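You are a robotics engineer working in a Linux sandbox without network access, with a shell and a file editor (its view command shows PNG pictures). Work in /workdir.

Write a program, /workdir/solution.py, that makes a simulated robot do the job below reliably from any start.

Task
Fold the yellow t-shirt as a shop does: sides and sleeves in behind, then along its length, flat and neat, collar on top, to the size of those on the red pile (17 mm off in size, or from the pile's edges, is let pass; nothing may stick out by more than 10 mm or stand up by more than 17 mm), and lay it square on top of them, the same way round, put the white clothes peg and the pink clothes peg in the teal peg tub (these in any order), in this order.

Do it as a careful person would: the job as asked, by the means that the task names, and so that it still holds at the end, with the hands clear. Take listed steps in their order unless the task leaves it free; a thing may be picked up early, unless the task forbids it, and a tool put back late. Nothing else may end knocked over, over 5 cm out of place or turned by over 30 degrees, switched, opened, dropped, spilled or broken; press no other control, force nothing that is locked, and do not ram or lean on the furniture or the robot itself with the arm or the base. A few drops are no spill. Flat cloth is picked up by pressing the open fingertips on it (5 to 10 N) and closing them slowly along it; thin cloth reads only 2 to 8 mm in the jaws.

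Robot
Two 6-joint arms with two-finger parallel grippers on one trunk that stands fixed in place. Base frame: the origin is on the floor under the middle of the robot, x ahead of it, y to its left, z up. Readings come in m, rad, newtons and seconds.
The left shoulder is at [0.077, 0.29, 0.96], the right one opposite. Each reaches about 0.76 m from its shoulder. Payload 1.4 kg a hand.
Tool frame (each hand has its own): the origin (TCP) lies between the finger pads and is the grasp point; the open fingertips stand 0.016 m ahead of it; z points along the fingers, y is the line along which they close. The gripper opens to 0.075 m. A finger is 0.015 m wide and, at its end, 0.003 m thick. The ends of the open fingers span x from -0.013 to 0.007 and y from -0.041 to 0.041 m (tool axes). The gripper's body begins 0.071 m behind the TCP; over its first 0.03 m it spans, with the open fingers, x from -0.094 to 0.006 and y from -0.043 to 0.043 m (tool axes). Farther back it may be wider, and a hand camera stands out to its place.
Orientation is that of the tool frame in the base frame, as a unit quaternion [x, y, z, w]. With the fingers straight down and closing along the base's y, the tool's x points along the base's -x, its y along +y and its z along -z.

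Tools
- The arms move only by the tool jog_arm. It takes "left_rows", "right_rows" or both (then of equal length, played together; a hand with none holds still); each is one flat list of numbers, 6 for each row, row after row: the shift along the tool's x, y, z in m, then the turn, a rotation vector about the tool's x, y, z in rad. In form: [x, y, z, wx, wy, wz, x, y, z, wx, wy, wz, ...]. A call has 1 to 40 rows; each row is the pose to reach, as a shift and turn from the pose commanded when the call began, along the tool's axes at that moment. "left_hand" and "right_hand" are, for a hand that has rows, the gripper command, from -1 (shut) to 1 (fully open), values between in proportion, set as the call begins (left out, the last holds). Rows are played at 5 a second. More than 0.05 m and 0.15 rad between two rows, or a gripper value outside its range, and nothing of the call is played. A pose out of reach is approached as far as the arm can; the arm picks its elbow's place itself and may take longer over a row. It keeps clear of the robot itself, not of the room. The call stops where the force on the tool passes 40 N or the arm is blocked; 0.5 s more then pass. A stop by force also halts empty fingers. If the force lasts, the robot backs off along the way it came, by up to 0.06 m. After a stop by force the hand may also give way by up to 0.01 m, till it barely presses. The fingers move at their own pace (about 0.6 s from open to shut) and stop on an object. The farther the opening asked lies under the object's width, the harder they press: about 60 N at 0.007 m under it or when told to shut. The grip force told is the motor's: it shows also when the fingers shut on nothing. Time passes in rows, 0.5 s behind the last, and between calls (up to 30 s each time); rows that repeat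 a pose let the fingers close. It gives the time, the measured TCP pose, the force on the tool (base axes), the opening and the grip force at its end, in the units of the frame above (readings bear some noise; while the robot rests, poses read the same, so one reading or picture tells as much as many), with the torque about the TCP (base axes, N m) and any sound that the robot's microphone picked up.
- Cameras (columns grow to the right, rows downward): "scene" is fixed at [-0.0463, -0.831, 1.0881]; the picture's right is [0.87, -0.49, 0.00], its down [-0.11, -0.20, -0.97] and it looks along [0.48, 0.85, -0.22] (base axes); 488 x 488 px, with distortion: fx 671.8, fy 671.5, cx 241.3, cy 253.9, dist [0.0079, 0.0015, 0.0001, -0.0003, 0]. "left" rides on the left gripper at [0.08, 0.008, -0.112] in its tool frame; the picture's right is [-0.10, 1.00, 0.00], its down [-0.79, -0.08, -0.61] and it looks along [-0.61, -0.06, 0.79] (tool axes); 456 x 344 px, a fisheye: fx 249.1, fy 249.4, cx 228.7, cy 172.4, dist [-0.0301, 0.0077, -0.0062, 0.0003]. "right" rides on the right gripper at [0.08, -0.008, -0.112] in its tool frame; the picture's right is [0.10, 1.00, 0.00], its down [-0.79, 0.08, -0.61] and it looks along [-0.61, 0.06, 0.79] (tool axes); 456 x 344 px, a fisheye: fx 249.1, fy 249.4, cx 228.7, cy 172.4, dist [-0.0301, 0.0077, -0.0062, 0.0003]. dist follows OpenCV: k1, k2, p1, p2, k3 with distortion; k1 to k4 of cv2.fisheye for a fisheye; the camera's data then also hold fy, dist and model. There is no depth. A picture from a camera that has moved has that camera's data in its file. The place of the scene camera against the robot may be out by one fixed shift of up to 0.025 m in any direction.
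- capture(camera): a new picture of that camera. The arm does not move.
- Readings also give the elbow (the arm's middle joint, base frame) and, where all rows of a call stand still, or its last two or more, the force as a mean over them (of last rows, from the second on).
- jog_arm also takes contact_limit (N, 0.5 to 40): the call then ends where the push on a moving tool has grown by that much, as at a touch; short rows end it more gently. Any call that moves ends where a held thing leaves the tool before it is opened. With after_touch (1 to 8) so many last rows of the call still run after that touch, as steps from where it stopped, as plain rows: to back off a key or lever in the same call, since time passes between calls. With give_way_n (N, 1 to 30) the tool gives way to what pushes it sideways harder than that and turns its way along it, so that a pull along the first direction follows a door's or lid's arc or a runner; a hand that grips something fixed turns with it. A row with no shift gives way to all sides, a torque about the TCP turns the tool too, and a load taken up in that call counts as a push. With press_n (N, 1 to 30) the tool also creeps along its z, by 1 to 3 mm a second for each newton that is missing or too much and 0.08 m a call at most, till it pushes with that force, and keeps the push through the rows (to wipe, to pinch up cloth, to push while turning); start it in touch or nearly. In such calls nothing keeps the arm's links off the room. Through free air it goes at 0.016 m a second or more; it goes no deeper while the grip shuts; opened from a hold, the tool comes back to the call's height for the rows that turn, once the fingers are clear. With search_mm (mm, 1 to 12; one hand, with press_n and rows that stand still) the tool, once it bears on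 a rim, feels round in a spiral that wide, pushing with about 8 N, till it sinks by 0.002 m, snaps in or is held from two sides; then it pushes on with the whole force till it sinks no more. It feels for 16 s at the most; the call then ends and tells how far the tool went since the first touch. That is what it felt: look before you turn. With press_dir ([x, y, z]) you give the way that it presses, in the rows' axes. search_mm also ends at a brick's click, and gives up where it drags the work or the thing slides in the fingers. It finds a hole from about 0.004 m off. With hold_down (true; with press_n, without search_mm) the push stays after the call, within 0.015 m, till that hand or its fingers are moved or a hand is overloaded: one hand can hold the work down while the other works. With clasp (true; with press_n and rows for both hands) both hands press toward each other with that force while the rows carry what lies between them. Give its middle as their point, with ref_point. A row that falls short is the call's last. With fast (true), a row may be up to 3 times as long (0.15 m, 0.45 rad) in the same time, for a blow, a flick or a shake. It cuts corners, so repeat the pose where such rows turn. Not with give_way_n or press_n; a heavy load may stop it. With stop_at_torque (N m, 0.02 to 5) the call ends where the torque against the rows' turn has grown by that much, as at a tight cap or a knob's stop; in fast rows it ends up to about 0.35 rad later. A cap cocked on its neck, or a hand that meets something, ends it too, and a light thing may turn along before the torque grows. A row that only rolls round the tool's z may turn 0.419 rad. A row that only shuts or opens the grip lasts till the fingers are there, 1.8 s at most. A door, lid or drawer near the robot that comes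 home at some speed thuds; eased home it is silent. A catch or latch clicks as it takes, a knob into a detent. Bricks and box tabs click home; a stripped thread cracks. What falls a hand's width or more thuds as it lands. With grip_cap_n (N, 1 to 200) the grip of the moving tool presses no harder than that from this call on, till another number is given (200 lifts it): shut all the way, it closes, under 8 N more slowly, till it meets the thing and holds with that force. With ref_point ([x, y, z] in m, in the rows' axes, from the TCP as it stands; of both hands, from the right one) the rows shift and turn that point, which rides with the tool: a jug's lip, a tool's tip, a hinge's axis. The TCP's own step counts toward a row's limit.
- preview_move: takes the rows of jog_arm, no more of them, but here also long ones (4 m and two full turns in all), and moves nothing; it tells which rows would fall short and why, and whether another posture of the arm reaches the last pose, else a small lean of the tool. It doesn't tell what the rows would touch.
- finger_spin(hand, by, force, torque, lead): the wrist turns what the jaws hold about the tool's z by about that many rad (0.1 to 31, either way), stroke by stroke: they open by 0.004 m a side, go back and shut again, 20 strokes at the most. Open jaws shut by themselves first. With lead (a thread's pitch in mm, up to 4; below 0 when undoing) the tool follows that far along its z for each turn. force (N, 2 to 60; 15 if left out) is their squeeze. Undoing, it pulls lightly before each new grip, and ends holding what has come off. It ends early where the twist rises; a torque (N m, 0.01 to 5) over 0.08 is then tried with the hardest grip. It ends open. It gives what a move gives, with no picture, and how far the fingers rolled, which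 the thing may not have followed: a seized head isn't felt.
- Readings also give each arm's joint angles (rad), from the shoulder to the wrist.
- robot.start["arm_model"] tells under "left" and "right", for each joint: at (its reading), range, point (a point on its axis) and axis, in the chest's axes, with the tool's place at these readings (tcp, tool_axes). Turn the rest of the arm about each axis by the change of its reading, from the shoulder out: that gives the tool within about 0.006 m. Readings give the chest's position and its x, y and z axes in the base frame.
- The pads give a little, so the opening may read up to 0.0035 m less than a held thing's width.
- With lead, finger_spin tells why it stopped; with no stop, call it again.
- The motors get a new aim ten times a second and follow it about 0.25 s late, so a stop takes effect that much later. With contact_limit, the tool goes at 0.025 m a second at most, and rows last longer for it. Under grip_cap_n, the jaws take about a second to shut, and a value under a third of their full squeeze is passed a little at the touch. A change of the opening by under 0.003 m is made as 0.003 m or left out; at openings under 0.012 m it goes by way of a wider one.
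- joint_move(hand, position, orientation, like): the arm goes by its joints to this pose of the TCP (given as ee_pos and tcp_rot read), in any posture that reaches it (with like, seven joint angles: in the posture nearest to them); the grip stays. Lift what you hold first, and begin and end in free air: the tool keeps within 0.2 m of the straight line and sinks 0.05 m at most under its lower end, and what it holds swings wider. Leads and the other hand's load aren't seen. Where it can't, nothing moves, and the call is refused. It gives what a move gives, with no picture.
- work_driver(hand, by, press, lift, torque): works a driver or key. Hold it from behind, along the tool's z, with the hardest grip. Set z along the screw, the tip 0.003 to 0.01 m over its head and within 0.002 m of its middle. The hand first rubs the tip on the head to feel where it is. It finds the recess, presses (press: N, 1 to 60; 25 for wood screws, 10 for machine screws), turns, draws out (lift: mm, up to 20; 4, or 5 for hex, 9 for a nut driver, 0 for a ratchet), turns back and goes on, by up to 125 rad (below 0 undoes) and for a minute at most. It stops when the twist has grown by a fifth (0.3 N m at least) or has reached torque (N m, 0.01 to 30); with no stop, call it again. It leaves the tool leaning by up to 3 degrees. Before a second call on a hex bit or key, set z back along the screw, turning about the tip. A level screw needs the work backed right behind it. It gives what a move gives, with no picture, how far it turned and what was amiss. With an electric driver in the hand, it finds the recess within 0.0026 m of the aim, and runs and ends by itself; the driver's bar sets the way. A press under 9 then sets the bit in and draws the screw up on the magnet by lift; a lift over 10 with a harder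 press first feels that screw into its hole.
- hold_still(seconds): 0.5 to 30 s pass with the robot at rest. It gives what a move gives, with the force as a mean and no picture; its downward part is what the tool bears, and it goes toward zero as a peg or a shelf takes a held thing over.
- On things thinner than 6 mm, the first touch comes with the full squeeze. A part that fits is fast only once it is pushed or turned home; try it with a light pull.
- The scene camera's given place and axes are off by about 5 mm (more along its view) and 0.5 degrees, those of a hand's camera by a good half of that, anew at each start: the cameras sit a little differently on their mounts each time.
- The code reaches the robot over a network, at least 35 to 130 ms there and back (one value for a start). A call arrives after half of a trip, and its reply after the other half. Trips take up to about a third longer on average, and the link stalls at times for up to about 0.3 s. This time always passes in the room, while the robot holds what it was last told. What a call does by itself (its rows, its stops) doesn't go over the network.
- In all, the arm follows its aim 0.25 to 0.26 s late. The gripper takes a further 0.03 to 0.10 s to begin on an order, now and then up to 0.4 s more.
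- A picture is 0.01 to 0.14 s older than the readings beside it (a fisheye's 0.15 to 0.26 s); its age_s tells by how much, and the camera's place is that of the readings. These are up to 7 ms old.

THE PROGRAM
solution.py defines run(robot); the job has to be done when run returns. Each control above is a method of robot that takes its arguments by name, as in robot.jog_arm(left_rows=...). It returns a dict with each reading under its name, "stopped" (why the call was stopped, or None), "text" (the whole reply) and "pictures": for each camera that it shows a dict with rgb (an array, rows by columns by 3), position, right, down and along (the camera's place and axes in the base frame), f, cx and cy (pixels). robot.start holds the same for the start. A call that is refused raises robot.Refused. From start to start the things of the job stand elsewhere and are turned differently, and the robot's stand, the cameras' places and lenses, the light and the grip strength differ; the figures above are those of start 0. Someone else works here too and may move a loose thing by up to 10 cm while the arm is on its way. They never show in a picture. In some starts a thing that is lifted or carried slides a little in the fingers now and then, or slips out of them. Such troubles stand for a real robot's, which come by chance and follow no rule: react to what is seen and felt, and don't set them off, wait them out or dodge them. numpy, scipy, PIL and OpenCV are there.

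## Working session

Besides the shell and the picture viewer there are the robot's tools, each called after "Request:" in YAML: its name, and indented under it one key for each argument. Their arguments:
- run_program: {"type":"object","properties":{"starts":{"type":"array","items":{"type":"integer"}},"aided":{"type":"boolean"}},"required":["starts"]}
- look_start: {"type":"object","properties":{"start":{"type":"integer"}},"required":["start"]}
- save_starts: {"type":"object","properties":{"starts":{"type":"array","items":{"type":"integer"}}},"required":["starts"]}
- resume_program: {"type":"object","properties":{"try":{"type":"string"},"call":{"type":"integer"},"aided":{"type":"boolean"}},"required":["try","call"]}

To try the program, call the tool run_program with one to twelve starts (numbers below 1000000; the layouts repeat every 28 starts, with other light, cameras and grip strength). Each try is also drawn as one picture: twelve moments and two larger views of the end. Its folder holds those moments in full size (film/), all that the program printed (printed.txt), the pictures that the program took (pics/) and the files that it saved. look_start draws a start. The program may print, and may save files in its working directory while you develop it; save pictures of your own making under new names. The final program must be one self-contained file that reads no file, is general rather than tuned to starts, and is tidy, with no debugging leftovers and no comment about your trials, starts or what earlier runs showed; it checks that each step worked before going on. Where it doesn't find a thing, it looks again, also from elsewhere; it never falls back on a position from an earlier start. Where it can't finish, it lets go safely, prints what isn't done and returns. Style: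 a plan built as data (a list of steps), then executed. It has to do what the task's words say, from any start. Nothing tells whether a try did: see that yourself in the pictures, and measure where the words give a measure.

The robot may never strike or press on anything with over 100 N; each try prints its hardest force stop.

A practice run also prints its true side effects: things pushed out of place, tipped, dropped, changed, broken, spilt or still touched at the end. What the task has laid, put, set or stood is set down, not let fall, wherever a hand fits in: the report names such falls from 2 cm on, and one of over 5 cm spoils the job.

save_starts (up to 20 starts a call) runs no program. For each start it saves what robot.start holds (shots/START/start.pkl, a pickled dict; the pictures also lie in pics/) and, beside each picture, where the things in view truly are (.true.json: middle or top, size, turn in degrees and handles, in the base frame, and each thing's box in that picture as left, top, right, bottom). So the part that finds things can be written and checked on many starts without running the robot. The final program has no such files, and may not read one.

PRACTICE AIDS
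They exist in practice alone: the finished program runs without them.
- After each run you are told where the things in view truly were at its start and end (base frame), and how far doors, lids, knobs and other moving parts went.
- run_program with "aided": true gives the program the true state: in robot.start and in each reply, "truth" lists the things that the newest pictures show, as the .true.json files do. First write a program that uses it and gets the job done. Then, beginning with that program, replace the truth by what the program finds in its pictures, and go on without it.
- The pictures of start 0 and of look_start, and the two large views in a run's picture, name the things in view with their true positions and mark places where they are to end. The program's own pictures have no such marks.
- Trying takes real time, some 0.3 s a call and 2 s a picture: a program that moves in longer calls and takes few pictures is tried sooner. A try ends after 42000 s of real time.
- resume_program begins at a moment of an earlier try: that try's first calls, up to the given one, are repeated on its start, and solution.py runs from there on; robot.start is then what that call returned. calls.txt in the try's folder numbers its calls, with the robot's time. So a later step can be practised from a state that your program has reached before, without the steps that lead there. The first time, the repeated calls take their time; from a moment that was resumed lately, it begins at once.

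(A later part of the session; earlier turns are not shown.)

View /workdir/pics/tmp.png

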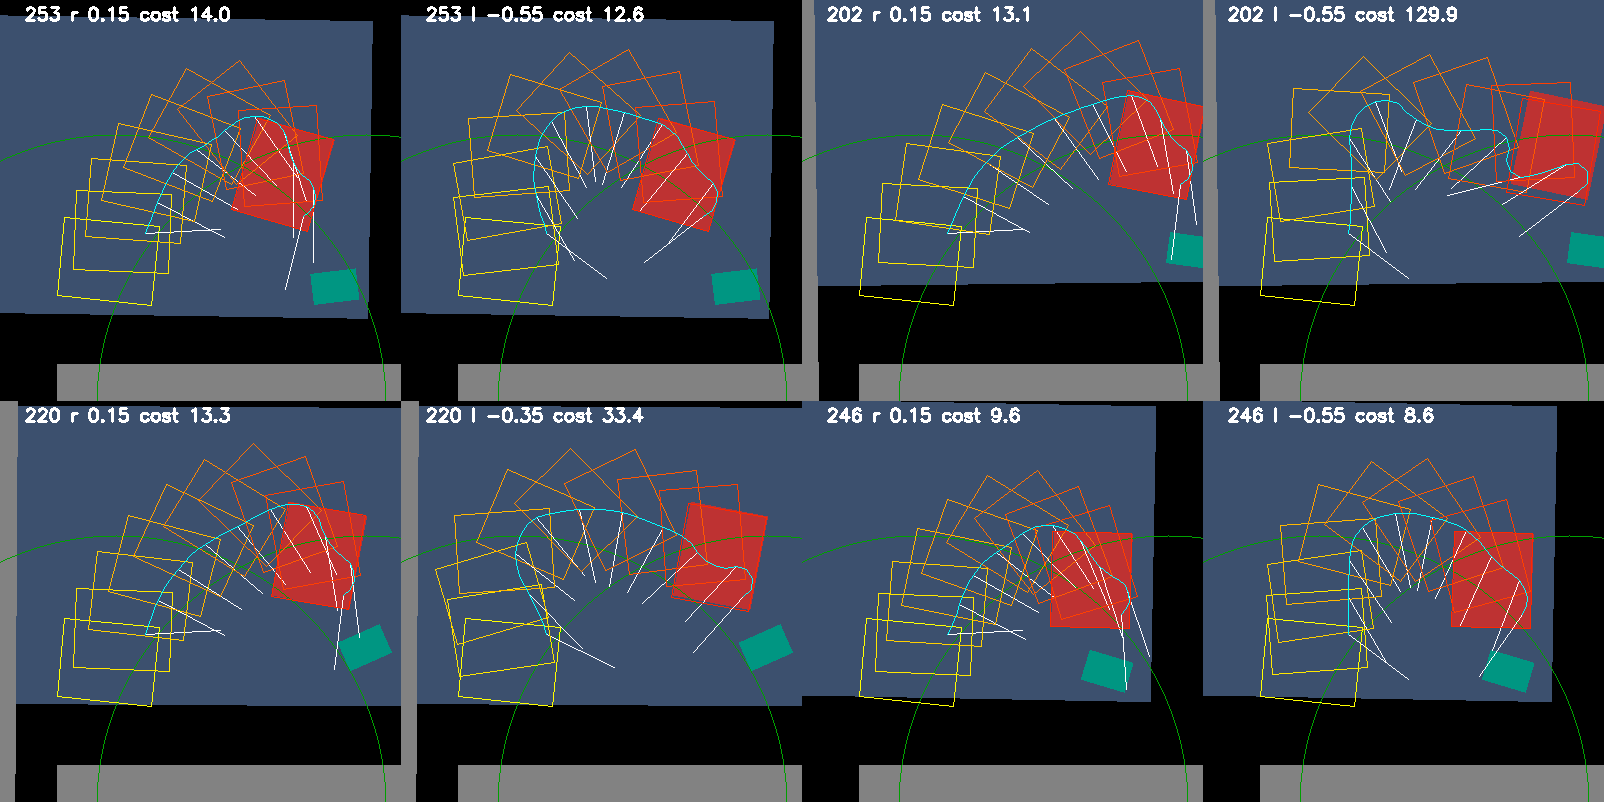

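```bash
cd /workdir && wc -l src/*.py && cat src/l_stack.py
```

```text
   229 src/a_geometry.py
   141 src/b_camera.py
   195 src/c_motion.py
   186 src/d_survey.py
   204 src/e_planner.py
   127 src/f_shapes.py
   123 src/g_scene.py
   128 src/h_hands.py
   127 src/i_sight.py
   218 src/j_spread.py
   144 src/k_fold.py
   204 src/l_stack.py
   117 src/m_pegs.py
    57 src/y_plan.py
  2200 total
# ---------------------------------------------------------------- onto the pile

WEDGE = Grasp(0.072, 1.5, 0.004, 0.05, slide=0.078)
WEDGE_HEIGHT, WEDGE_LEAN, WEDGE_INSET = 0.036, 1.35, (-0.028, 0.052)
SQUARE = np.array([(-0.5, -0.5), (0.5, -0.5), (0.5, 0.5), (-0.5, 0.5)])

# The hauled packet, in its own frame: where it is held, the direction of its tail, and that in which it runs straight.
HOLD, TAIL, TRAIL = np.array([0.075, -0.082]), 2.3, -0.98
TRAIL_LENGTH, TWIST_GAIN, TAIL_AREA = 0.186, 5.6, 0.027
STEERING_KNOTS, BOARDING_LIFT = (0.0, 0.1, 0.2, 0.29, 0.38, 0.47, 0.6, 0.8), ((0.05, 0.1), (0.0, 0.04))
HAUL_STEP, HAUL_LEAN = 0.015, {1: 1.18, -1: WEDGE_LEAN}

# A look at the hauled packet, so far `short` of the end. Its tail should then lie at this `height`, so far `behind` the
# hand; of what it is off, these `shares` along and across remain in the end, and it tells of so much `turn` a metre.
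Watch = collections.namedtuple("Watch", "short height behind shares turn")
WATCHES = (Watch(0.085, 0.03, 0.12, (0.27, 0.31), 5.5), Watch(0.015, 0.051, 0.142, (0.62, 0.3), 0.0))


def excess(values, limit):
    return np.maximum(values - limit, 0)


class Haul:
    """The way on which the packet, trailing behind the hand like a cart, comes to lie square on the pile.

    As it boards, it heads for the pile's middle, for a pull off the middle would turn the topmost shirt. `start` has the
    hand's place and the packet's turn. The fingers point `entry` to the left of that turn, and at first by `twist` more.
    """

    def __init__(self, scene, arm, start, entry, twist=0.0, hold=HOLD):
        self.scene, self.arm, self.start, self.entry, self.twist, self.hold = scene, arm, start, entry, twist, hold
        distance, limits = norm(scene.pile(hold) - start.origin) + 0.001, np.array([1.5, 0.6, 0.6] + [1.35] * 6 + [1.65] * 2)
        guesses = ([distance] + [0] * 10, [distance + 0.25, -0.5, -0.2, -0.8, -0.3, 0, -1, -1, 0.7, 1, 1],
                   [distance + 0.65, -0.5, -0.1, -0.8, 0, -0.3, -0.6, -0.6, 0, 1.5, 1.5])
        best = min((least_squares(self.faults, guess, x_scale=[0.1, 0.3, 0.3] + [1] * 8, max_nfev=50,
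                                  bounds=(np.r_[0, -limits[1:]], limits)) for guess in guesses), key=lambda fit: fit.cost)
        self.cost, self.length, (self.places, self.turns, self.pointings) = best.cost, best.x[0], self.trace(best.x)

    def trace(self, controls):
        """From its length, the hand's twists and the steering: the hand's places, the packet's turns, the hand's turns."""
        gone = np.linspace(0, controls[0], 37)
        steps, to_go = np.diff(gone, prepend=0), gone[::-1]
        twists = np.interp(to_go, (0.0, 0.15, 0.3), (controls[2] / 3, controls[2], controls[1]))
        twists = self.twist + (twists - self.twist) * np.minimum(gone / 0.06, 1)
        steering = np.interp(to_go, STEERING_KNOTS, controls[3:])
        rates = np.sin(steering) / TRAIL_LENGTH + twists * np.interp(to_go, (0.02, 0.06), (0, TWIST_GAIN))
        turns = self.start.turn + np.cumsum(steps * rates)
        places = self.start.origin + np.cumsum((steps * heading(turns - steps * rates / 2 + TRAIL + steering)).T, 0)
        return places, turns, turns + self.entry + twists

    def faults(self, controls):
        pile, block, arm = self.scene.pile, self.scene.things["pile"], self.arm
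        places, turns, pointings = self.trace(controls)
        corners = np.array([Frame(places, turns)(corner - self.hold) for corner in SQUARE * FOLDED])
        room = self.scene.room(corners.reshape(-1, 2), "pile").reshape(4, -1)
        rim = np.r_[corners, (corners + np.roll(corners, 1, 0)) / 2]
        early = np.minimum(block.gap(rim) - 0.01, 0).min(0) * np.clip(block.gap(places) / 0.03, 0, 1)
        centres, wrists = corners.mean(0), places - 0.18 * heading(pointings).T
        levers = (left_of((centres - pile.origin).T).T * unit(np.gradient(centres, axis=0) + 1e-9)).sum(1)
        boarding = np.exp(-(block.gap(centres) / 0.03)**2)
        return np.r_[(corners[:, -1] - pile(SQUARE * FOLDED)).ravel() / 0.006, early / 0.02,
                     boarding * excess(abs(levers), 0.03) / 0.008, boarding * excess(wrap(turns - pile.turn), 0.55) / 0.2,
                     controls / [0.3, 0.25, 0.13, 1.0, 1.1, 1.3, 1.4, 1.5, 1.5, 1.3, 1.3], np.diff(controls[3:]) / 1.5,
                     excess(controls[-2:], 1.3) / 0.12, excess(arm.distance(wrists), 0.565) / 0.02,
                     excess(abs(wrap(pointings - angle_of((wrists - arm.base[:2]).T))), 1.5) / 0.2,
                     np.minimum(room - np.minimum(room[:, :1], 0.01), 0).min(0) / 0.036]

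    def turn_at(self, short):
        return np.interp(self.length - short, np.linspace(0, self.length, len(self.turns)), self.turns)

    def ways(self, short=0.0, lift=0.0):
        """The way of the hand, now up by `lift`, till `short` before its end.

        Held high, the packet drags less on the pile. The left hand's camera rides over the packet, so that hand leans less.
        """
        gone = np.linspace(0, self.length, len(self.places))
        gaps = np.minimum.accumulate(self.scene.things["pile"].gap(self.places))
        heights = np.interp(gaps, (0.05, 0.11), (1, 0)) * (PILE_HEIGHT + np.interp(gone[::-1], *BOARDING_LIFT))
        heights = np.r_[lift, np.minimum(heights, lift + gone)[1:]]
        leans = np.interp(gone + lift, (0.0, 0.04), (WEDGE_LEAN, HAUL_LEAN[self.arm.sign]))
        stations = np.array([station(place, WEDGE_HEIGHT + height, pointing, 0.1, lean, 0.1)
                             for place, height, pointing, lean in zip(self.places, heights, self.pointings, leans)])
        shortened = [np.interp(gone * (1 - short / self.length), gone, column) for column in stations.T]
        return ways_through({self.arm: np.transpose(shortened)}, HAUL_STEP)


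class Stacker:
    """Takes the right corner of the fold between level fingers and draws the packet over the table and onto the pile."""

    def __init__(self, rig, scene, hands, eyes, folder):
        self.rig, self.scene, self.hands, self.eyes, self.folder = rig, scene, hands, eyes, folder

    def tail_place(self, arm, tail, watch):
        """The middle of the packet's far part, in a frame that points from the hand to it; None if the hand hides it."""
        views = self.rig.look_at(arm.partner, disc(tail(watch.behind, 0.0), 0.14), 1)
        sight = self.eyes.sight(views, tail.origin, watch.height)
        if sight is None or tail.local(views[0].position[:2])[0] < 0.05:
            return None
        grid = sight.outline.grid
        cells, count = tail.local(grid.all_places()[sight.outline.mask > 0]), int(TAIL_AREA / grid.cell**2)
        return cells[np.argsort(-cells[:, 0])[:count]].mean(0) if len(cells) >= count else None

    def advance(self, arm, turn, entry, stray, short):
        """Hauls on till `short` of the end, the packet's tail lying off by `stray`; gives the packet's turn there."""
        place, tool = arm.aimed_pose()
        haul = Haul(self.scene, arm, Frame(place[:2], turn), entry, wrap(angle_of(tool[:, 2]) - entry - turn),
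                    Frame(HOLD, TAIL)(-stray))
        short = min(short, 0.9 * haul.length)
        course = Course(haul.ways(short, place[2] - TABLE - WEDGE_HEIGHT), self.scene.blocks())
        if course.fault > 12 or not self.hands.follow(course):
            raise Trouble("the folded shirt could not be drawn onto the pile")
        return haul.turn_at(short)

    def draw(self, arm, turn):
        """Goes in ever shorter legs, each planned anew from where the packet is seen to be."""
        entry, stray = wrap(angle_of(arm.aimed_pose()[1][:, 2]) - turn), np.zeros(2)
        for watch in WATCHES:
            turn = self.advance(arm, turn, entry, stray, watch.short)
            seen = self.tail_place(arm, Frame(arm.aimed_pose()[0][:2], turn + TAIL), watch)
            off = np.zeros(2) if seen is None else np.clip(seen - (watch.behind, 0.0) - stray, -0.03, 0.03)
            stray, turn, entry = stray + off * watch.shares, turn + off[1] * watch.turn, entry - off[1] * watch.turn
        self.advance(arm, turn, entry, stray, 0.0)

    def stack(self):
        self.scene.find_pile()
        packet = self.folder.measure(self.folder.packet.frame, 0.0)
        rim = packet.frame.local(packet.outline.points)
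        corner = np.minimum(packet.size * SQUARE[1], rim[(rim @ SQUARE[1]).argmax()] + 0.004)
        start = Frame(packet.frame(corner + WEDGE_INSET), packet.frame.turn)
        hauls = [Haul(self.scene, arm, start, ALONG + askew) for askew in (0.15, -0.1, -0.35) for arm in self.rig.arms]
        hauls.sort(key=lambda haul: haul.cost + (4 * (haul.entry - ALONG) + 5) * haul.arm.sign)
        arm = self.folder.take((haul.ways() for haul in hauls), WEDGE).arms[0]
        try:
            self.draw(arm, start.turn)
        finally:
            self.hands.let_go([arm], WEDGE.release, WEDGE.slide)


class Inspector:
    """Measures the folded shirt on the pile."""

    def __init__(self, rig, scene, folder):
        self.rig, self.scene, self.folder = rig, scene, folder

    def stoops(self):
        """Tracks that bring a hand's camera down to look level over the pile, each with its arm and its ease."""
        for arm, facing, side in itertools.product(self.rig.arms, np.arange(-2.4, 2.4, 0.1), (-1, 1)):
            tool = tool_frame(facing, 1.1, side * ALONG)
            place = self.scene.pile.origin - 0.31 * heading(facing - 0.44 * side) - (tool @ arm.mount[0])[:2]
            track = np.array([arm.joints_for(above(place, height), tool) for height in (0.16, 0.12, 0.08, 0.045, 0.027)])
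            balls = bodies(arm.base, track + arm.error[:6])[3]
            gap = min((block.gap(balls) - BALLS)[:, :10].min() for block in self.scene.blocks() + TRUNK)
            ease = min(gap / 0.03, (track - JOINT_LOW).min() / 0.1, (JOINT_HIGH - track).min() / 0.1)
            if ease > 1 and self.scene.on_table(place):
                yield arm, track, min(ease, 2) - abs(track[-1, 4])

    def thickness(self):
        """How high the packet stands above the pile; 0 where no camera can get down beside it."""
        if not (stoops := list(self.stoops())):
            return 0.0
        arm, track, _ = max(stoops, key=lambda stoop: stoop[2])
        self.rig.rest(*self.rig.arms)
        self.rig.swing({arm: track[0]}, {arm: 0.0}, floor=0.16)
        self.rig.play({arm: track}, settle=2)
        view, centre = self.rig.snap(arm), self.scene.pile.origin
        if not self.rig.play({arm: track[::-1]}):
            self.rig.recover(arm)
        heights = np.arange(0, 0.08, 0.0005)
        places = centre + np.outer(np.arange(-0.15, 0.15, 0.001), left_of(unit(centre - view.position[:2])))
        at = view.pixels(np.array([on_plane(places, PILE_HEIGHT + height) for height in heights])).astype(np.float32)
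        colours = Colours(cv2.remap(view.image() * view.clear()[..., None], at, None, cv2.INTER_CUBIC).clip(0))
        patches = ndimage.label(ndimage.binary_opening(colours.shirt | colours.print, iterations=3))[0]
        return heights[(patches == 1 + np.bincount(patches.ravel())[1:].argmax()).any(1)].max() + 0.0025

    def pile_shift(self):
        """How far red cloth shows outside the box that the pile filled before the packet came."""
        shift = 0.0
        for view in self.scene.shirt_views:
            things = Colours(view.image()).things
            red = np.argwhere(ndimage.binary_opening(things["pile"] & ~things["pink peg"] & view.clear(), iterations=2))
            if len(red):
                gaps = np.min([self.scene.things["pile"].gap(view.ground(red[:, ::-1], height))
                               for height in np.linspace(0, PILE_HEIGHT, 5)], 0)
                shift = max(shift, np.percentile(np.r_[0, gaps[gaps < 0.05]], 99))
        return shift

    def flaws(self, packet):
        """What may be amiss, each with the share that it takes of what is let pass."""
        pile = self.scene.pile
        rim = pile.local(packet.outline.points)
        yield "is not of the pile's size", abs([packet.size, packet.bounds] - FOLDED).max() / OFF_SIZE
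        yield "lies off the pile's edges", abs([rim.max(0), -rim.min(0)] - FOLDED / 2).max() / OFF_SIZE
        yield "lies askew", abs(wrap(packet.frame.turn - pile.turn)) * norm(FOLDED / 2) / OFF_SIZE
        yield "has pushed the pile askew", self.pile_shift() / OFF_SIZE
        yield "has a part that sticks out", (packet.bulge - 0.0015) / STICKING_OUT
        yield "has a part that stands up", (self.thickness() - FLAT_PACKET) / STANDING_UP

    def inspect(self):
        for flaw, share in self.flaws(self.folder.measure(self.scene.pile, PILE_HEIGHT)):
            if share > self.folder.leeway():
                raise Trouble(f"the folded shirt {flaw}")
        self.scene.things["pile"].top += FLAT_PACKET + STANDING_UP
```

```bash
cd /workdir && cat src/j_spread.py src/k_fold.py src/y_plan.py
```

```text
# ---------------------------------------------------------------- spreading the shirt

ALONG, OVERRUN, MOST_LAYS = np.pi / 2, 0.035, 24


class Lay:
    """A way to hang the shirt up and draw it out over the table, along the x of a frame.

    In that frame, `held` tells what each hand holds and `cloth` what the shirt covers in the end. The steps that follow
    need `pinches` (hand, place, closing, twist), `reaches` (hand, place) and `room` (places). The hands end at `height`.
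    """

    def __init__(self, held, cloth, height, pinches, reaches=(), room=()):
        self.hands = {side: np.subtract(place, (OVERRUN, 0.0)) for side, place in held.items()}
        self.pinches, self.reaches, self.room, self.touchdown = pinches, reaches, room, np.subtract(min(cloth), (0.08, 0.0))
        self.height, self.rim = height, Line(cloth + cloth[:1], 0.045)
        self.cloth = np.r_[cloth, self.rim.points, [np.mean(cloth, 0)]]
        self.depth = np.mean([place[0] for place in held.values()]) - min(cloth)[0]
        self.travel = np.array([self.depth + 0.05, 0.0])

    def frames(self, scene, arms):
        """The best places on the table for it, best first. Where room is short, the cloth may touch the pile."""
        spots, pile = scene.spots(0.0125, np.arange(0, 2 * np.pi, 0.08)), scene.things["pile"]
        cost = np.zeros(len(spots.turn))
        for place in self.cloth:
            cost = np.maximum(cost, worry(scene.room(spots(place), "pile") - 0.025, 0.008))
            spots, cost = spots[cost < 12], cost[cost < 12]
        cost += 5 * np.sqrt(worry(np.min([pile.gap(spots(place)) for place in self.cloth], 0) - 0.02, 0.008))
        cost += np.minimum(worry(scene.room(spots(self.touchdown))), 10)
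        cost += worry(np.min([scene.things["tub"].gap(spots(place)) for place in (*self.cloth, self.touchdown)], 0) - 0.06)
        cost += sum(worry(scene.room(spots(place)), 0.01) for place in self.room)
        for side, place in self.reaches:
            cost += worry(arms[side].spare_reach(spots(place), 0.03) - 0.03, 0.04) + worry(TRUNK[0].gap(spots(place)) - 0.08)
        for side, end in self.hands.items():
            cost += worry(arms[side].spare_reach(spots(end), 0.0) - 0.03, 0.01) + worry(scene.gap(spots(end)) - 0.05, 0.012)
            cost += worry(arms[side].spare_reach(spots(end - self.travel), self.depth) - 0.02)
            wrist = spots(end) + 0.12 * unit(arms[side].base[:2] - spots(end))
            cost += worry(scene.gap(wrist)) * np.clip((arms[side].distance(spots(end)) - 0.55) / 0.2, 0, 1)
            for place in (spots(end), spots(end - self.travel)):
                cost += worry(TRUNK[0].gap(place) - 0.07) + worry(scene.things["others"].gap(place) - 0.06)
        for side, place, closing, twist in self.pinches:
            cost += worry(arms[side].spare_pinch(spots(place), spots.turn + closing, twist) - 0.01, 0.012)
            cost += worry(scene.gap(spots(place)) - 0.045, 0.012) + worry(pile.gap(spots(place)) - 0.02, 0.004)
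        if len(self.hands) == 2:
            gap = spots(self.hands["left"]) - spots(self.hands["right"])
            cost += worry(gap[:, 1] - 0.1)
        for _ in range(5 if len(cost) else 0):
            frame = spots[cost.argmin()]
            cost[(norm(spots.origin - frame.origin) < 0.03) & (abs(wrap(spots.turn - frame.turn)) < 0.13)] = np.inf
            yield frame

    def ways(self, grips, frame, level):
        taken = np.array([grip.place for grip in grips.values()])
        ends = np.array([frame(self.hands[arm.side]) for arm in grips])
        starts = ends - self.travel @ frame.axes
        for i, arm in enumerate(grips):
            starts += arm.within_reach(starts[i], self.depth + 0.03) - starts[i]
        turn = wrap(angle_of(ends[0] - ends[-1]) - angle_of(taken[0] - taken[-1]))
        twist, stations = 0.4 if len(grips) == 2 else 9.0, {}
        for (arm, grip), start, end in zip(grips.items(), starts, ends):
            offsets = grip.place - taken.mean(0), rot_z(-turn)[:2, :2] @ (start - starts.mean(0))
            rows = [station(grip.place, level + height, grip.closing, grip.twist) for height in (-0.003, 0.05)]
            for share, height in ((0.25, 0.65 * self.depth), (0.6, self.depth + 0.03), (1.0, self.depth + 0.03)):
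                place = (1 - share) * taken.mean(0) + share * starts.mean(0)
                place += rot_z(share * turn)[:2, :2] @ ((1 - share) * offsets[0] + share * offsets[1])
                rows.append(station(place, height, grip.closing + share * turn, twist))
            stations[arm] = rows + [station(place, height, grip.closing + turn, twist) for place, height in
                                    ((start + 0.04 * frame.across, self.depth - 0.025), (end - 0.11 * frame.across, 0.065),
                                     (end - 0.04 * frame.across, 0.016 + self.height), (end, self.height))]
        return ways_through(stations, np.array([25, 48, 48, 48, 35, 40, 22, 11]) / 1000)


def one_hand_lay(side, toward="right"):
    cloth = [(0.0, 0.0), (-0.15, 0.04), (-0.3, 0.08), (-0.45, 0.08), (-0.51, 0.0), (-0.45, -0.08), (-0.3, -0.08),
             (-0.15, -0.04)]
    other = "left" if toward == "right" else "right"
    return Lay({side: (0.02, 0.0)}, cloth, 0.015,
               [(toward, (-0.02, 0.0), 0.0, 1.0)] + [(other, (-0.47, y), 0.0, 0.7) for y in (-0.06, 0.06)])


def heap_lay(side):
    cloth = [(0.05, -0.1), (0.05, 0.1), (-0.3, 0.13), (-0.3, -0.13)]
    return Lay({side: (0.02, 0.0)}, cloth, 0.015, [("left", (-0.3, 0.0), 0.0, 1.0)])


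def diagonal_lay(span):
    cloth = [(0.0, 0.0), (-0.13, 0.02), (-0.22, 0.07), (-0.28, 0.15), (-0.3, 0.25), (-0.295, 0.38), (0.0, span)]
    return Lay({"right": (0.02, 0.0), "left": (0.02, span)}, cloth, 0.035,
               [("right", (-0.28, 0.23), 0.0, 0.7), ("right", (-0.14, 0.03), 1.0, 0.7), ("left", (0.0, span), 0.0, 2.0),
                ("left", (-0.29, 0.37), 0.0, 2.0)])


def hem_lay(span):
    cloth = [(0.0, HALF_BODY), (-0.31, 0.2), (-0.43, 0.07), (-0.43, -0.07), (-0.31, -0.2), (0.0, -HALF_BODY)]
    return Lay({"right": (0.02, span / 2), "left": (0.02, -span / 2)}, cloth, 0.012,
               [("right", (-0.37, 0.13), 0.0, 0.4), ("left", (-0.02, 0.14), 0.8, 0.8)])


def side_lay(shoulder, hem, edge, *needs):
    cloth = [(edge, 0.4), (0.05, 0.437), (-0.125, 0.437), (-0.24, 0.311), (-0.159, 0.0), (edge, 0.0)]
    return Lay({"right": shoulder, "left": hem}, cloth, 0.012, *needs)


FOLD_LINE, HEM_FLAP = 0.112, 0.039
BEFORE_FOLDING = ([("right", (-FOLD_LINE, 0.39), ALONG, 0.4), ("left", (HEM_FLAP - HALF_BODY, 0.02), ALONG, 0.4)], [],
                  [(-FOLD_LINE, 0.475)])


def folding_lay(span):
    return side_lay((0.112, span + 0.016), (0.102, 0.016), 0.095,
                    [("left", (-0.226, 0.313), 0.6, 0.5), ("left", (-0.147, 0.014), 0.0, 0.9),
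                     ("right", (0.08, 0.38), 0.9, 0.4)], [("right", (0.08, y)) for y in (0.14, 0.62)],
                    [(0.11, 0.42), *((-0.11, y) for y in (0.1, 0.2, 0.3, 0.4)), (-0.16, 0.48)])


def taut(hem, shoulder):
    """How far apart the hands keep these grips so that the cloth between them hangs smooth."""
    return max(norm(shoulder.place - hem.place), 0.35) + 0.02


class Spreader:
    """Hangs the shirt up and lays it out, again and again, till it lies flat and face up."""

    def __init__(self, rig, scene, hands, eyes, pegs):
        self.rig, self.scene, self.hands, self.eyes, self.pegs = rig, scene, hands, eyes, pegs
        self.done, self.missed, self.shunned, self.laid, self.strip = [None], [], [], None, None

    def hang(self, grips, lay, grasp=PINCH):
        """Does one lay; False if the arms cannot reach, or have missed the cloth there twice."""
        spot = np.mean([grip.place for grip in grips.values()], 0)
        if sum(norm(spot - missed) < 0.025 for missed in self.missed) > 1:
            return False
        grips = {arm: grip.suited_to(arm) for arm, grip in grips.items()}
        level = self.scene.level([grip.place - out * heading(grip.closing) for grip in grips.values()
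                                  for out in (0.0, grasp.opening)])
        if level is None or min(arm.spare_pinch(grip.place, 0.0, 2.0) for arm, grip in grips.items()) < -0.05:
            return False
        frames = lay.frames(self.scene, {arm.side: arm for arm in self.rig.arms})
        for frame in sorted(frames, key=lambda spot: sum(norm(spot.origin - other.origin) < 0.02 for other in self.shunned if other)):
            course = self.hands.plan([lay.ways(grips, frame, level)], grasp)
            if course:
                if not self.hands.take(course):
                    self.missed.append(spot)
                    raise Miss("the fingers did not get hold of the shirt")
                self.laid, self.missed = frame if self.hands.follow(course) else None, []
                self.hands.set_down(course)
                self.scene.shirt = frame(lay.rim.widened(0.04))
                return True
        return False

    def side_move(self, hem, shoulder):
        lay = side_lay((0.125, taut(hem, shoulder) + 0.016), (0.13, 0.016), 0.145, *BEFORE_FOLDING)
        return "side", {self.rig.right: shoulder, self.rig.left: hem}, lay

    def side_moves(self, sight, frame, hems):
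        """Ways to take a side by its hem and its shoulder. Taking the side x < 0 turns the shirt over."""
        last, open_side = self.done[-1], sight.open_side()
        sides = (-1,) if last == "side" else (1, -1) if sight.face_up(frame) else (-1, 1)
        if last == "ends":
            sides = [sight.plainer_side(frame)]
        if open_side and sides[0] == -1:
            hem, shoulder = sight.line_grips(open_side, (0.122, 0.122))
            yield from (self.side_move(grip, shoulder) for grip in (sight.hem_grip(open_side[0], -1), hem) if grip)
        for (x, y), side in itertools.product(((0.13, 0.398), (0.165, 0.378), (0.105, 0.41)), sides):
            if hems[side] and (sight.shows_shoulder(frame, side) or last == "hem"):
                yield self.side_move(hems[side], sight.grip_near(frame(side * x, y), 0.4))
        if self.strip:
            yield self.side_move(sight.grip_near(self.strip(-0.13, -0.04), 0.8), sight.grip_near(self.strip(-0.085, 0.42), 0.4))

    def middle_moves(self, sight):
        for arm, share in itertools.product(self.rig.by_distance(sight.outline.centre), (0.0, 0.4, 0.65, 0.8, 0.95)):
            place = (1 - share) * sight.outline.centre + share * sight.grip_near(arm.base[:2], 0.0).place
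            closing = arm.bearing(place) + ALONG
            yield "middle", {arm: Grip(place + PINCH.scoop * heading(closing), closing, 0.6)}, heap_lay(arm.side)

    def moves(self, sight):
        """What could be done after the last lays, the most promising first: its name, the grips and the lay."""
        if self.scene.things["pile"].gap(sight.outline.centre) < 0:
            yield from self.middle_moves(sight)
        (left, right), last, frame = self.rig.arms, self.done[-1], sight.pose()
        known = sight.outline.area > 0.078 and sight.shows(WHOLE_SHIRT, frame) > 0.3
        hems = {side: sight.hem_grip(frame, side) if known else None for side in (1, -1)}
        if last != "twist" and not set(self.done[-6:]) <= {"side", "fold"}:
            yield from self.side_moves(sight, frame, hems)
        if all(hems.values()) and last != "hem" and sight.shows(CORNERS[1] + CORNERS[-1], frame) > 0.55:
            corners = sorted(hems.values(), key=lambda grip: grip.place @ (0.5, 1.0))
            yield "hem", dict(zip((right, left), corners)), hem_lay(norm(corners[0].place - corners[1].place) + 0.01)
        top = (0.0, 0.0) if last in ("end", "middle") else (2.0, 0.2) if last in ("ends", "hem") else (0.8, -0.3)
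        lowest = sight.grip_far_from(sight.outline.centre if self.laid is None else self.laid(top))
        ends = sorted([lowest, sight.grip_far_from(lowest.place)], key=lambda grip: grip.place[1])
        span = norm(ends[0].place - ends[1].place)
        if last == "end" and span > 0.37:
            yield "ends", {right: ends[0], left: ends[1]}, diagonal_lay(span + 0.02)
        corner = last in ("ends", "hem") and hems[sight.plainer_side(frame)]
        for grip, toward in ((corner, "left"), (lowest, "left" if last in ("end", "ends", "middle") else "right")):
            yield from (("end", {arm: grip}, one_hand_lay(arm.side, toward)) for arm in self.rig.arms if grip)
        for arm in self.rig.arms:
            yield "end", {arm: sight.grip_near(arm.base[:2] + (0.35, 0.0), 1.0)}, one_hand_lay(arm.side)
        yield from self.middle_moves(sight)

    def spread(self):
        for _ in range(MOST_LAYS):
            sight = self.eyes.look()
            self.pegs.clear_away(*self.pegs.strays(sight))
            open_side = self.done[-1] == "side" and sight.open_side()
            if open_side and sight.face_up(open_side[1]):
                self.done.append("fold")
                return
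            try:
                self.done.append(next(name for name, grips, lay in self.moves(sight) if self.hang(grips, lay)))
            except StopIteration:
                raise Trouble("the shirt is out of reach") from None
            except Miss:
                continue
            self.strip = None
        raise Trouble("the shirt could not be spread out")


# ---------------------------------------------------------------- folding

STRIP_WIDTH, HEM_WIDTH = 0.17, 0.154
LANDING, DRIFT = {1: 0.31, -1: 0.297}, 0.01
SLEEVE_ROOT, SLEEVE_SLANT = np.array([-0.085, 0.413]), -0.7
OFF_SIZE, STICKING_OUT, STANDING_UP, FLAT_PACKET = 0.017, 0.01, 0.017, 0.026
PATIENCE = 6000.0
STRIP_AREA = list(itertools.product(np.linspace(-0.14, 0.13, 6), np.linspace(-0.03, 0.47, 10)))


class Strip:
    """The shirt with its sides `folded` in: its frame, at the middle of the hem, and its width along its length."""

    def __init__(self, outline, frame, folded):
        for _ in range(2):
            x, y = frame.local(outline.points).T
            facing = (outline.normals @ frame.axes.T)[:, 0] * (abs(y - 0.2) < 0.18)
            slant, middle = np.mean([np.polyfit(y[side * facing > 0.7], x[side * facing > 0.7] - side * STRIP_WIDTH / 2, 1)
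                                     for side in folded], 0)
            frame = Frame(frame(middle, np.median(y[(abs(x - middle) < 0.07) & (y < 0.2)])), frame.turn - slant)
        self.frame, self.points = frame, frame.local(outline.points)
        x, y = self.points.T
        self.length = y.max()
        self.sides = np.array([[pick(x[abs(y - share * self.length) < 0.015]) for pick in (min, max)]
                               for share in np.linspace(0.08, 0.85, 6)])
        self.widths = np.diff(self.sides)[:, 0]
        self.collar = frame.local(outline.find(COLLAR)[0](HALF_COLLAR[-1]))

    def farthest(self, *outward):
        return self.points[(self.points @ outward).argmax()]


class Folder:
    """Folds the spread shirt."""

    def __init__(self, rig, scene, hands, eyes, spreader):
        self.rig, self.scene, self.hands, self.eyes, self.spreader = rig, scene, hands, eyes, spreader
        self.frame = self.packet = None

    def take(self, options, grasp):
        """Takes hold of the cloth for the first of the ways that can be followed."""
        course = self.hands.plan(options, grasp)
        if course is None:
            raise Trouble("the shirt is out of reach")
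        if not self.hands.take(course):
            raise Miss("the fingers did not get hold of the shirt")
        return course

    def move(self, options, grasp=PINCH):
        course = self.take(options, grasp)
        held = self.hands.follow(course)
        self.hands.set_down(course)
        if not held:
            raise Trouble("the shirt slipped out of the fingers")
        return course

    def strip(self, *folded):
        strip = Strip(self.eyes.look(0.008).outline, self.frame, folded)
        self.frame = self.spreader.strip = strip.frame
        return strip

    def give_up_twisted(self):
        self.spreader.done.append("twist")
        raise Trouble("the shirt lies twisted")

    def fold_first_side(self):
        """Hangs the shirt by the line of the fold and lays it face down, the side on top."""
        sight = self.eyes.look()
        open_side = sight.open_side()
        grips = open_side and dict(zip(self.rig.arms, sight.line_grips(open_side, (HALF_BODY - HEM_FLAP, FOLD_LINE))))
        if grips and norm(grips[self.rig.left].place - grips[self.rig.right].place) < 0.33:
            self.give_up_twisted()
        if not grips or not any(self.spreader.hang(grips, folding_lay(taut(*grips.values())), grasp)
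                                for grasp in (WIDE_PINCH, PINCH)):
            self.spreader.shunned.append(self.spreader.laid)
            raise Trouble("the line of the first fold is out of reach")
        sight = self.eyes.look()
        self.frame = sight.outline.find(OPEN_HALF)[0]
        if sight.shows(OPEN_HALF, self.frame) < 0.65 or sight.face_up(self.frame):
            self.give_up_twisted()
        strip = self.strip(1)
        askew = max(abs(strip.collar[0]), abs(strip.sides[:3] - (-HALF_BODY, STRIP_WIDTH / 2)).max())
        if askew > 0.02 or strip.farthest(-1.0, 0.1)[0] > -0.213:
            raise Trouble("the first side is not folded neatly")

    def turn_in(self, held, goal, closing, rise):
        """Turns the held point over the second fold, on a low arc."""
        frame = self.frame
        arc = ((0, -0.003, 0.8), (0.03, 0.015, 0.8), (0.3, rise, 0.6), (0.7, rise, 0.3), (1, 0.005 + 0.3 * rise, 0.15))
        stations = [station(frame(held + (goal - held) * share), height, frame.turn + closing * (1 - 2 * share), 0.3,
                            -share, tilt) for share, height, tilt in arc]
        self.move(ways_through({arm: stations}, 0.02) for arm in self.rig.arms)

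    def fold_second_side(self):
        held = self.strip(1).farthest(-1.0, -1.0) + (0.024, 0.012)
        self.turn_in(held, (STRIP_WIDTH - 2 * HEM_WIDTH - held[0], held[1] + 0.006), 0.0, 0.035)

    def fold_second_sleeve(self):
        """The hem has drawn the sleeve inward; laid at its own slant, it draws that pleat out again."""
        tip = self.strip(1).farthest(-1.0, 0.1)
        goal = SLEEVE_ROOT + norm(tip - SLEEVE_ROOT) * heading(SLEEVE_SLANT)
        self.turn_in(tip + (PINCH_DEPTH, 0.0), goal - (PINCH_DEPTH, 0.0), 0.6, 0.07)
        self.scene.shirt = self.frame(STRIP_AREA)
        if abs(self.strip(-1, 1).widths - STRIP_WIDTH).max() > 0.028:
            raise Trouble("the second side is not folded neatly")

    @staticmethod
    def collar_ways(strip, near, tow, slant):
        frame, stations = strip.frame, {}
        for arm, side, first in ((near.partner, -1, 1), (near, 1, slant)):
            x, top = strip.farthest(0.85 * side, 0.5) + 0.03 * heading(-ALONG - 0.7 * side)
            end = tow + LANDING[side] - top
            arc = ((top, -0.003, first, 0, 0.8), (top + 0.015, 0.02, first, 0, 0.8), (top + tow - 0.01, 0.07, 1, 0, 0.8),
                   (top + tow - 0.04, 0.09, 0.6, 0, 0.8), (tow + 0.235, 0.09, -0.4, -0.3, 0.8),
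                   (end + 0.07, 0.07, -1, -0.7, 0.5), (end, 0.024, -1, -1.0, 0.25))
            stations[arm] = [station(frame(x + DRIFT * max(-askew, 0), y), height, frame.turn - ALONG - 0.7 * side * askew,
                                     0.25, lean, tilt) for y, height, askew, lean, tilt in arc]
        return ways_through(stations, np.array([20, 22, 20, 25, 25, 18]) / 1000)

    def fold_length(self):
        """Draws the strip straight by its shoulders and turns them over onto the hem."""
        strip, frame = self.strip(-1, 1), self.frame
        options = (self.collar_ways(strip, near, tow, slant) for near in self.rig.arms[::-1] for slant in (1, 2)
                   for tow in np.arange(0.11, 0.38, 0.02) if near.spare_reach(frame(0.08, tow - 0.04), 0.03) > 0.03)
        course = self.move(options, WIDE_PINCH)
        self.spreader.strip = None
        shoulders = np.mean([way.places[-1, :2] for way in course.ways], 0)
        self.measure(Frame(shoulders + 0.06 * frame.up, frame.turn + np.pi), 0.0)

    def leeway(self):
        """The share of the tolerances that may be used: a margin is kept while there is time to fold the shirt anew."""
        return np.interp(self.rig.time / PATIENCE, (0.3, 0.7, 1.0), (0.88, 1.0, 1.25))

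    def measure(self, expected, height):
        self.scene.shirt = disc(expected.origin, 0.19)
        sight = self.eyes.look(height + 0.015)
        packet = self.packet = Packet(sight.outline, expected.turn)
        if abs(packet.size - FOLDED).max() > 0.025 or packet.bulge > (self.leeway() + 0.5) * STICKING_OUT:
            raise Trouble("the folded shirt is not of the pile's size")
        if (norm(sight.print - packet.frame(0.0, -0.035)) < 0.045).sum() * sight.outline.grid.cell**2 < 6e-4:
            raise Trouble("the front of the folded shirt does not lie on top")
        return packet


# ---------------------------------------------------------------- the plan

MOST_FRESH_STARTS, MOST_MISSES = 30, 2


class Step:
    """One step of the plan. If it fails, the plan goes on from the step named `otherwise`, or ends."""

    def __init__(self, name, action, *arguments, otherwise=None):
        self.name, self.action, self.arguments, self.otherwise = name, action, arguments, otherwise


def make_plan(rig):
    scene = Scene(rig)
    hands, eyes = Hands(rig, scene), Eyes(rig, scene)
    pegs = Pegs(rig, scene, hands)
    spreader = Spreader(rig, scene, hands, eyes, pegs)
    folder = Folder(rig, scene, hands, eyes, spreader)
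    stacker, inspector = Stacker(rig, scene, hands, eyes, folder), Inspector(rig, scene, folder)
    find, spread = "find the things", "spread the shirt"
    return [Step(find, scene.explore, otherwise=find),
            Step("move the pegs out of the way", pegs.clear_away, *PEGS, otherwise=spread),
            Step(spread, spreader.spread, otherwise=spread),
            Step("fold in the first side", folder.fold_first_side, otherwise=spread),
            Step("fold in the second side", folder.fold_second_side, otherwise=spread),
            Step("fold in the second sleeve", folder.fold_second_sleeve, otherwise=spread),
            Step("fold it along its length", folder.fold_length, otherwise=spread),
            Step("lay it on the pile", stacker.stack, otherwise=spread),
            Step("see that it lies neat on the pile", inspector.inspect, otherwise=spread),
            *(Step(f"put the {peg} in the tub", pegs.put_in_tub, peg) for peg in PEGS)]


def execute(plan, rig):
    """Does the steps in their order; gives those that are not done."""
    names, index, fresh_starts, misses = [step.name for step in plan], 0, 0, 0
    while index < len(plan):
        step = plan[index]
        try:
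            step.action(*step.arguments)
            index, misses = index + 1, 0
        except (Trouble, ValueError, TypeError, IndexError) as trouble:
            print(f"{step.name}: {trouble}")
            if isinstance(trouble, Miss) and misses < MOST_MISSES:
                misses += 1
            elif step.otherwise and fresh_starts < MOST_FRESH_STARTS and rig.time < PATIENCE:
                index, fresh_starts, misses = names.index(step.otherwise), fresh_starts + 1, 0
            else:
                break
    return names[index:]


def run(robot):
    rig = Rig(robot)
    left_undone = execute(make_plan(rig), rig)
    for arm in rig.arms:
        rig.rest(arm)
    print("Not done: " + ", ".join(left_undone) if left_undone else "Done.")
```

```bash
cd /workdir && cat dev/path.py dev/long.py dev/build.sh; cat dev/chain.py | head -60
```

```text
exec(open('/workdir/dev/off.py').read())
import time
def show(sc,h,name):
    G=Grid((.55,.1),.48,.0024); im=draw_scene(sc,G)
    for k in range(0,37,4):
        f=Frame(Frame(h.places[k],h.turns[k])(-h.hold),h.turns[k]); c=(255,255-6*k,0); cv2.polylines(im,[G.pixels(f(SQUARE*FOLDED)).astype(np.int32)],True,c)
        cv2.line(im,*[tuple(G.pixels(p).astype(int)) for p in (h.places[k],h.places[k]-.18*heading(h.pointings[k]))],(255,255,255))
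    cv2.polylines(im,[G.pixels(h.places).astype(np.int32)],False,(0,255,255)); cv2.putText(im,'%s cost %.1f'%(name,h.cost),(5,20),0,.6,(255,255,255),2)
    T=np.c_[sc.pile.local(h.places),wrap(h.turns-sc.pile.turn),h.pointings-h.turns-h.entry]
    print(name,'L%.2f'%h.length,[[round(np.interp(h.length-d,np.linspace(0,h.length,37),c),2).item() for c in T.T] for d in (.27,.17,.085)]); return im
if __name__=='__main__':
  ims=[]; exec(open('/workdir/dev/lever.py').read().split('if __name__')[0].split('import re')[1])
  for a in sys.argv[1:]:
    n=int(a[:-1]); arm='lr'.index(a[-1]); sc=scene_of(n); [sc.things.pop(p,0) for p in PEGS]; k=n%28; o,t=((.32,.33),0) if k in (2,5,18) else ((.27,.31),.14) if k==15 else ((.31,.31),.15) if k in (11,13,14,16,17) else ((.41,.3),-.1)
    f=Frame(o,t); st=Frame(f(.066,-.063),t)
    hs=[Haul(sc,sc.rig.arms[arm],st,ALONG+e) for e in ((-.35,-.55),(.15,-.1,-.35))[arm]]; hs.sort(key=lambda h:h.cost-4*h.entry); F=[]
    for h in hs:
        c=Course(h.ways(),sc.blocks(),WEDGE); F.append((round(h.entry-ALONG,2),round(h.cost,1).item(),round(c.fault,1).item()))
        if c.sound: break
    print(a,k,F,levers(sc.pile.local(h.places),wrap(h.turns-sc.pile.turn))); ims.append(show(sc,h,'  %d %s %.2f'%(n,h.arm.side[0],h.entry-ALONG)))
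  save('tmp',tile(ims,4))
WALL = 4500; NEVER = True
_move = Folder.move; COUNT = [0]
def move(s, options, *a):
    if NOTE[0] == 'its_length':
        COUNT[0] += 1
        if (COUNT[0] + (START in (282, 285, 295, 248))) % 2 == 0: options = (o for o in options if len(o) == 1); L('PRINT ONE hand')
    return _move(s, options, *a)
Folder.move = move
#!/bin/bash
# usage: build.sh extra files ; smoke-tests up to the first robot call
cd /workdir; cat src/[a-y]_*.py dev/hooks.py "$@" > solution.py; mkdir -p /tmp/sm_start0; cd /tmp/sm_start0
python3 - <<'P'
import runpy,pickle
class R:
    start=pickle.load(open('/workdir/shots/0/start.pkl','rb')); Refused=KeyError
    def __getattr__(s,n): print('smoke ok',n); raise SystemExit
runpy.run_path('/workdir/solution.py')['run'](R())
print(open('log.txt').read()[-900:])
P
# chain.py RUN: compact story of each start
import sys,glob,re
AB={'the_shirt':'','end':'e','ends':'E','hem':'h','side':'s','middle':'m','first_side':'F','second_sleeve':'2','second_side':'1','its_length':'L','the_pile':''}
for r in sorted(glob.glob('/workdir/runs/%s_*'%sys.argv[1])):
    o=''
    for l in open(r+'/log.txt'):
        if m:=re.search(r'\] look (\d+) (\S+)',l): o+=AB.get(m[2],m[2])
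        elif m:=re.search(r'share (\S+)',l): o+=' <%s> '%m[1]
        elif m:=re.search(r'PRINT (.*)',l): o+='(%s) '%' '.join(m[1].split()[-2:])
        elif 'pinch False' in l: o+='x'
        elif 'MOVED' in l: o+='[MOVED]'
        elif 'CLING' in l: o+='[CLING]'
        elif '!!' in l: o+='!'
        elif 'CRASH' in l: o+=l
    print(r.split('start')[1],o,l.split()[0])
```

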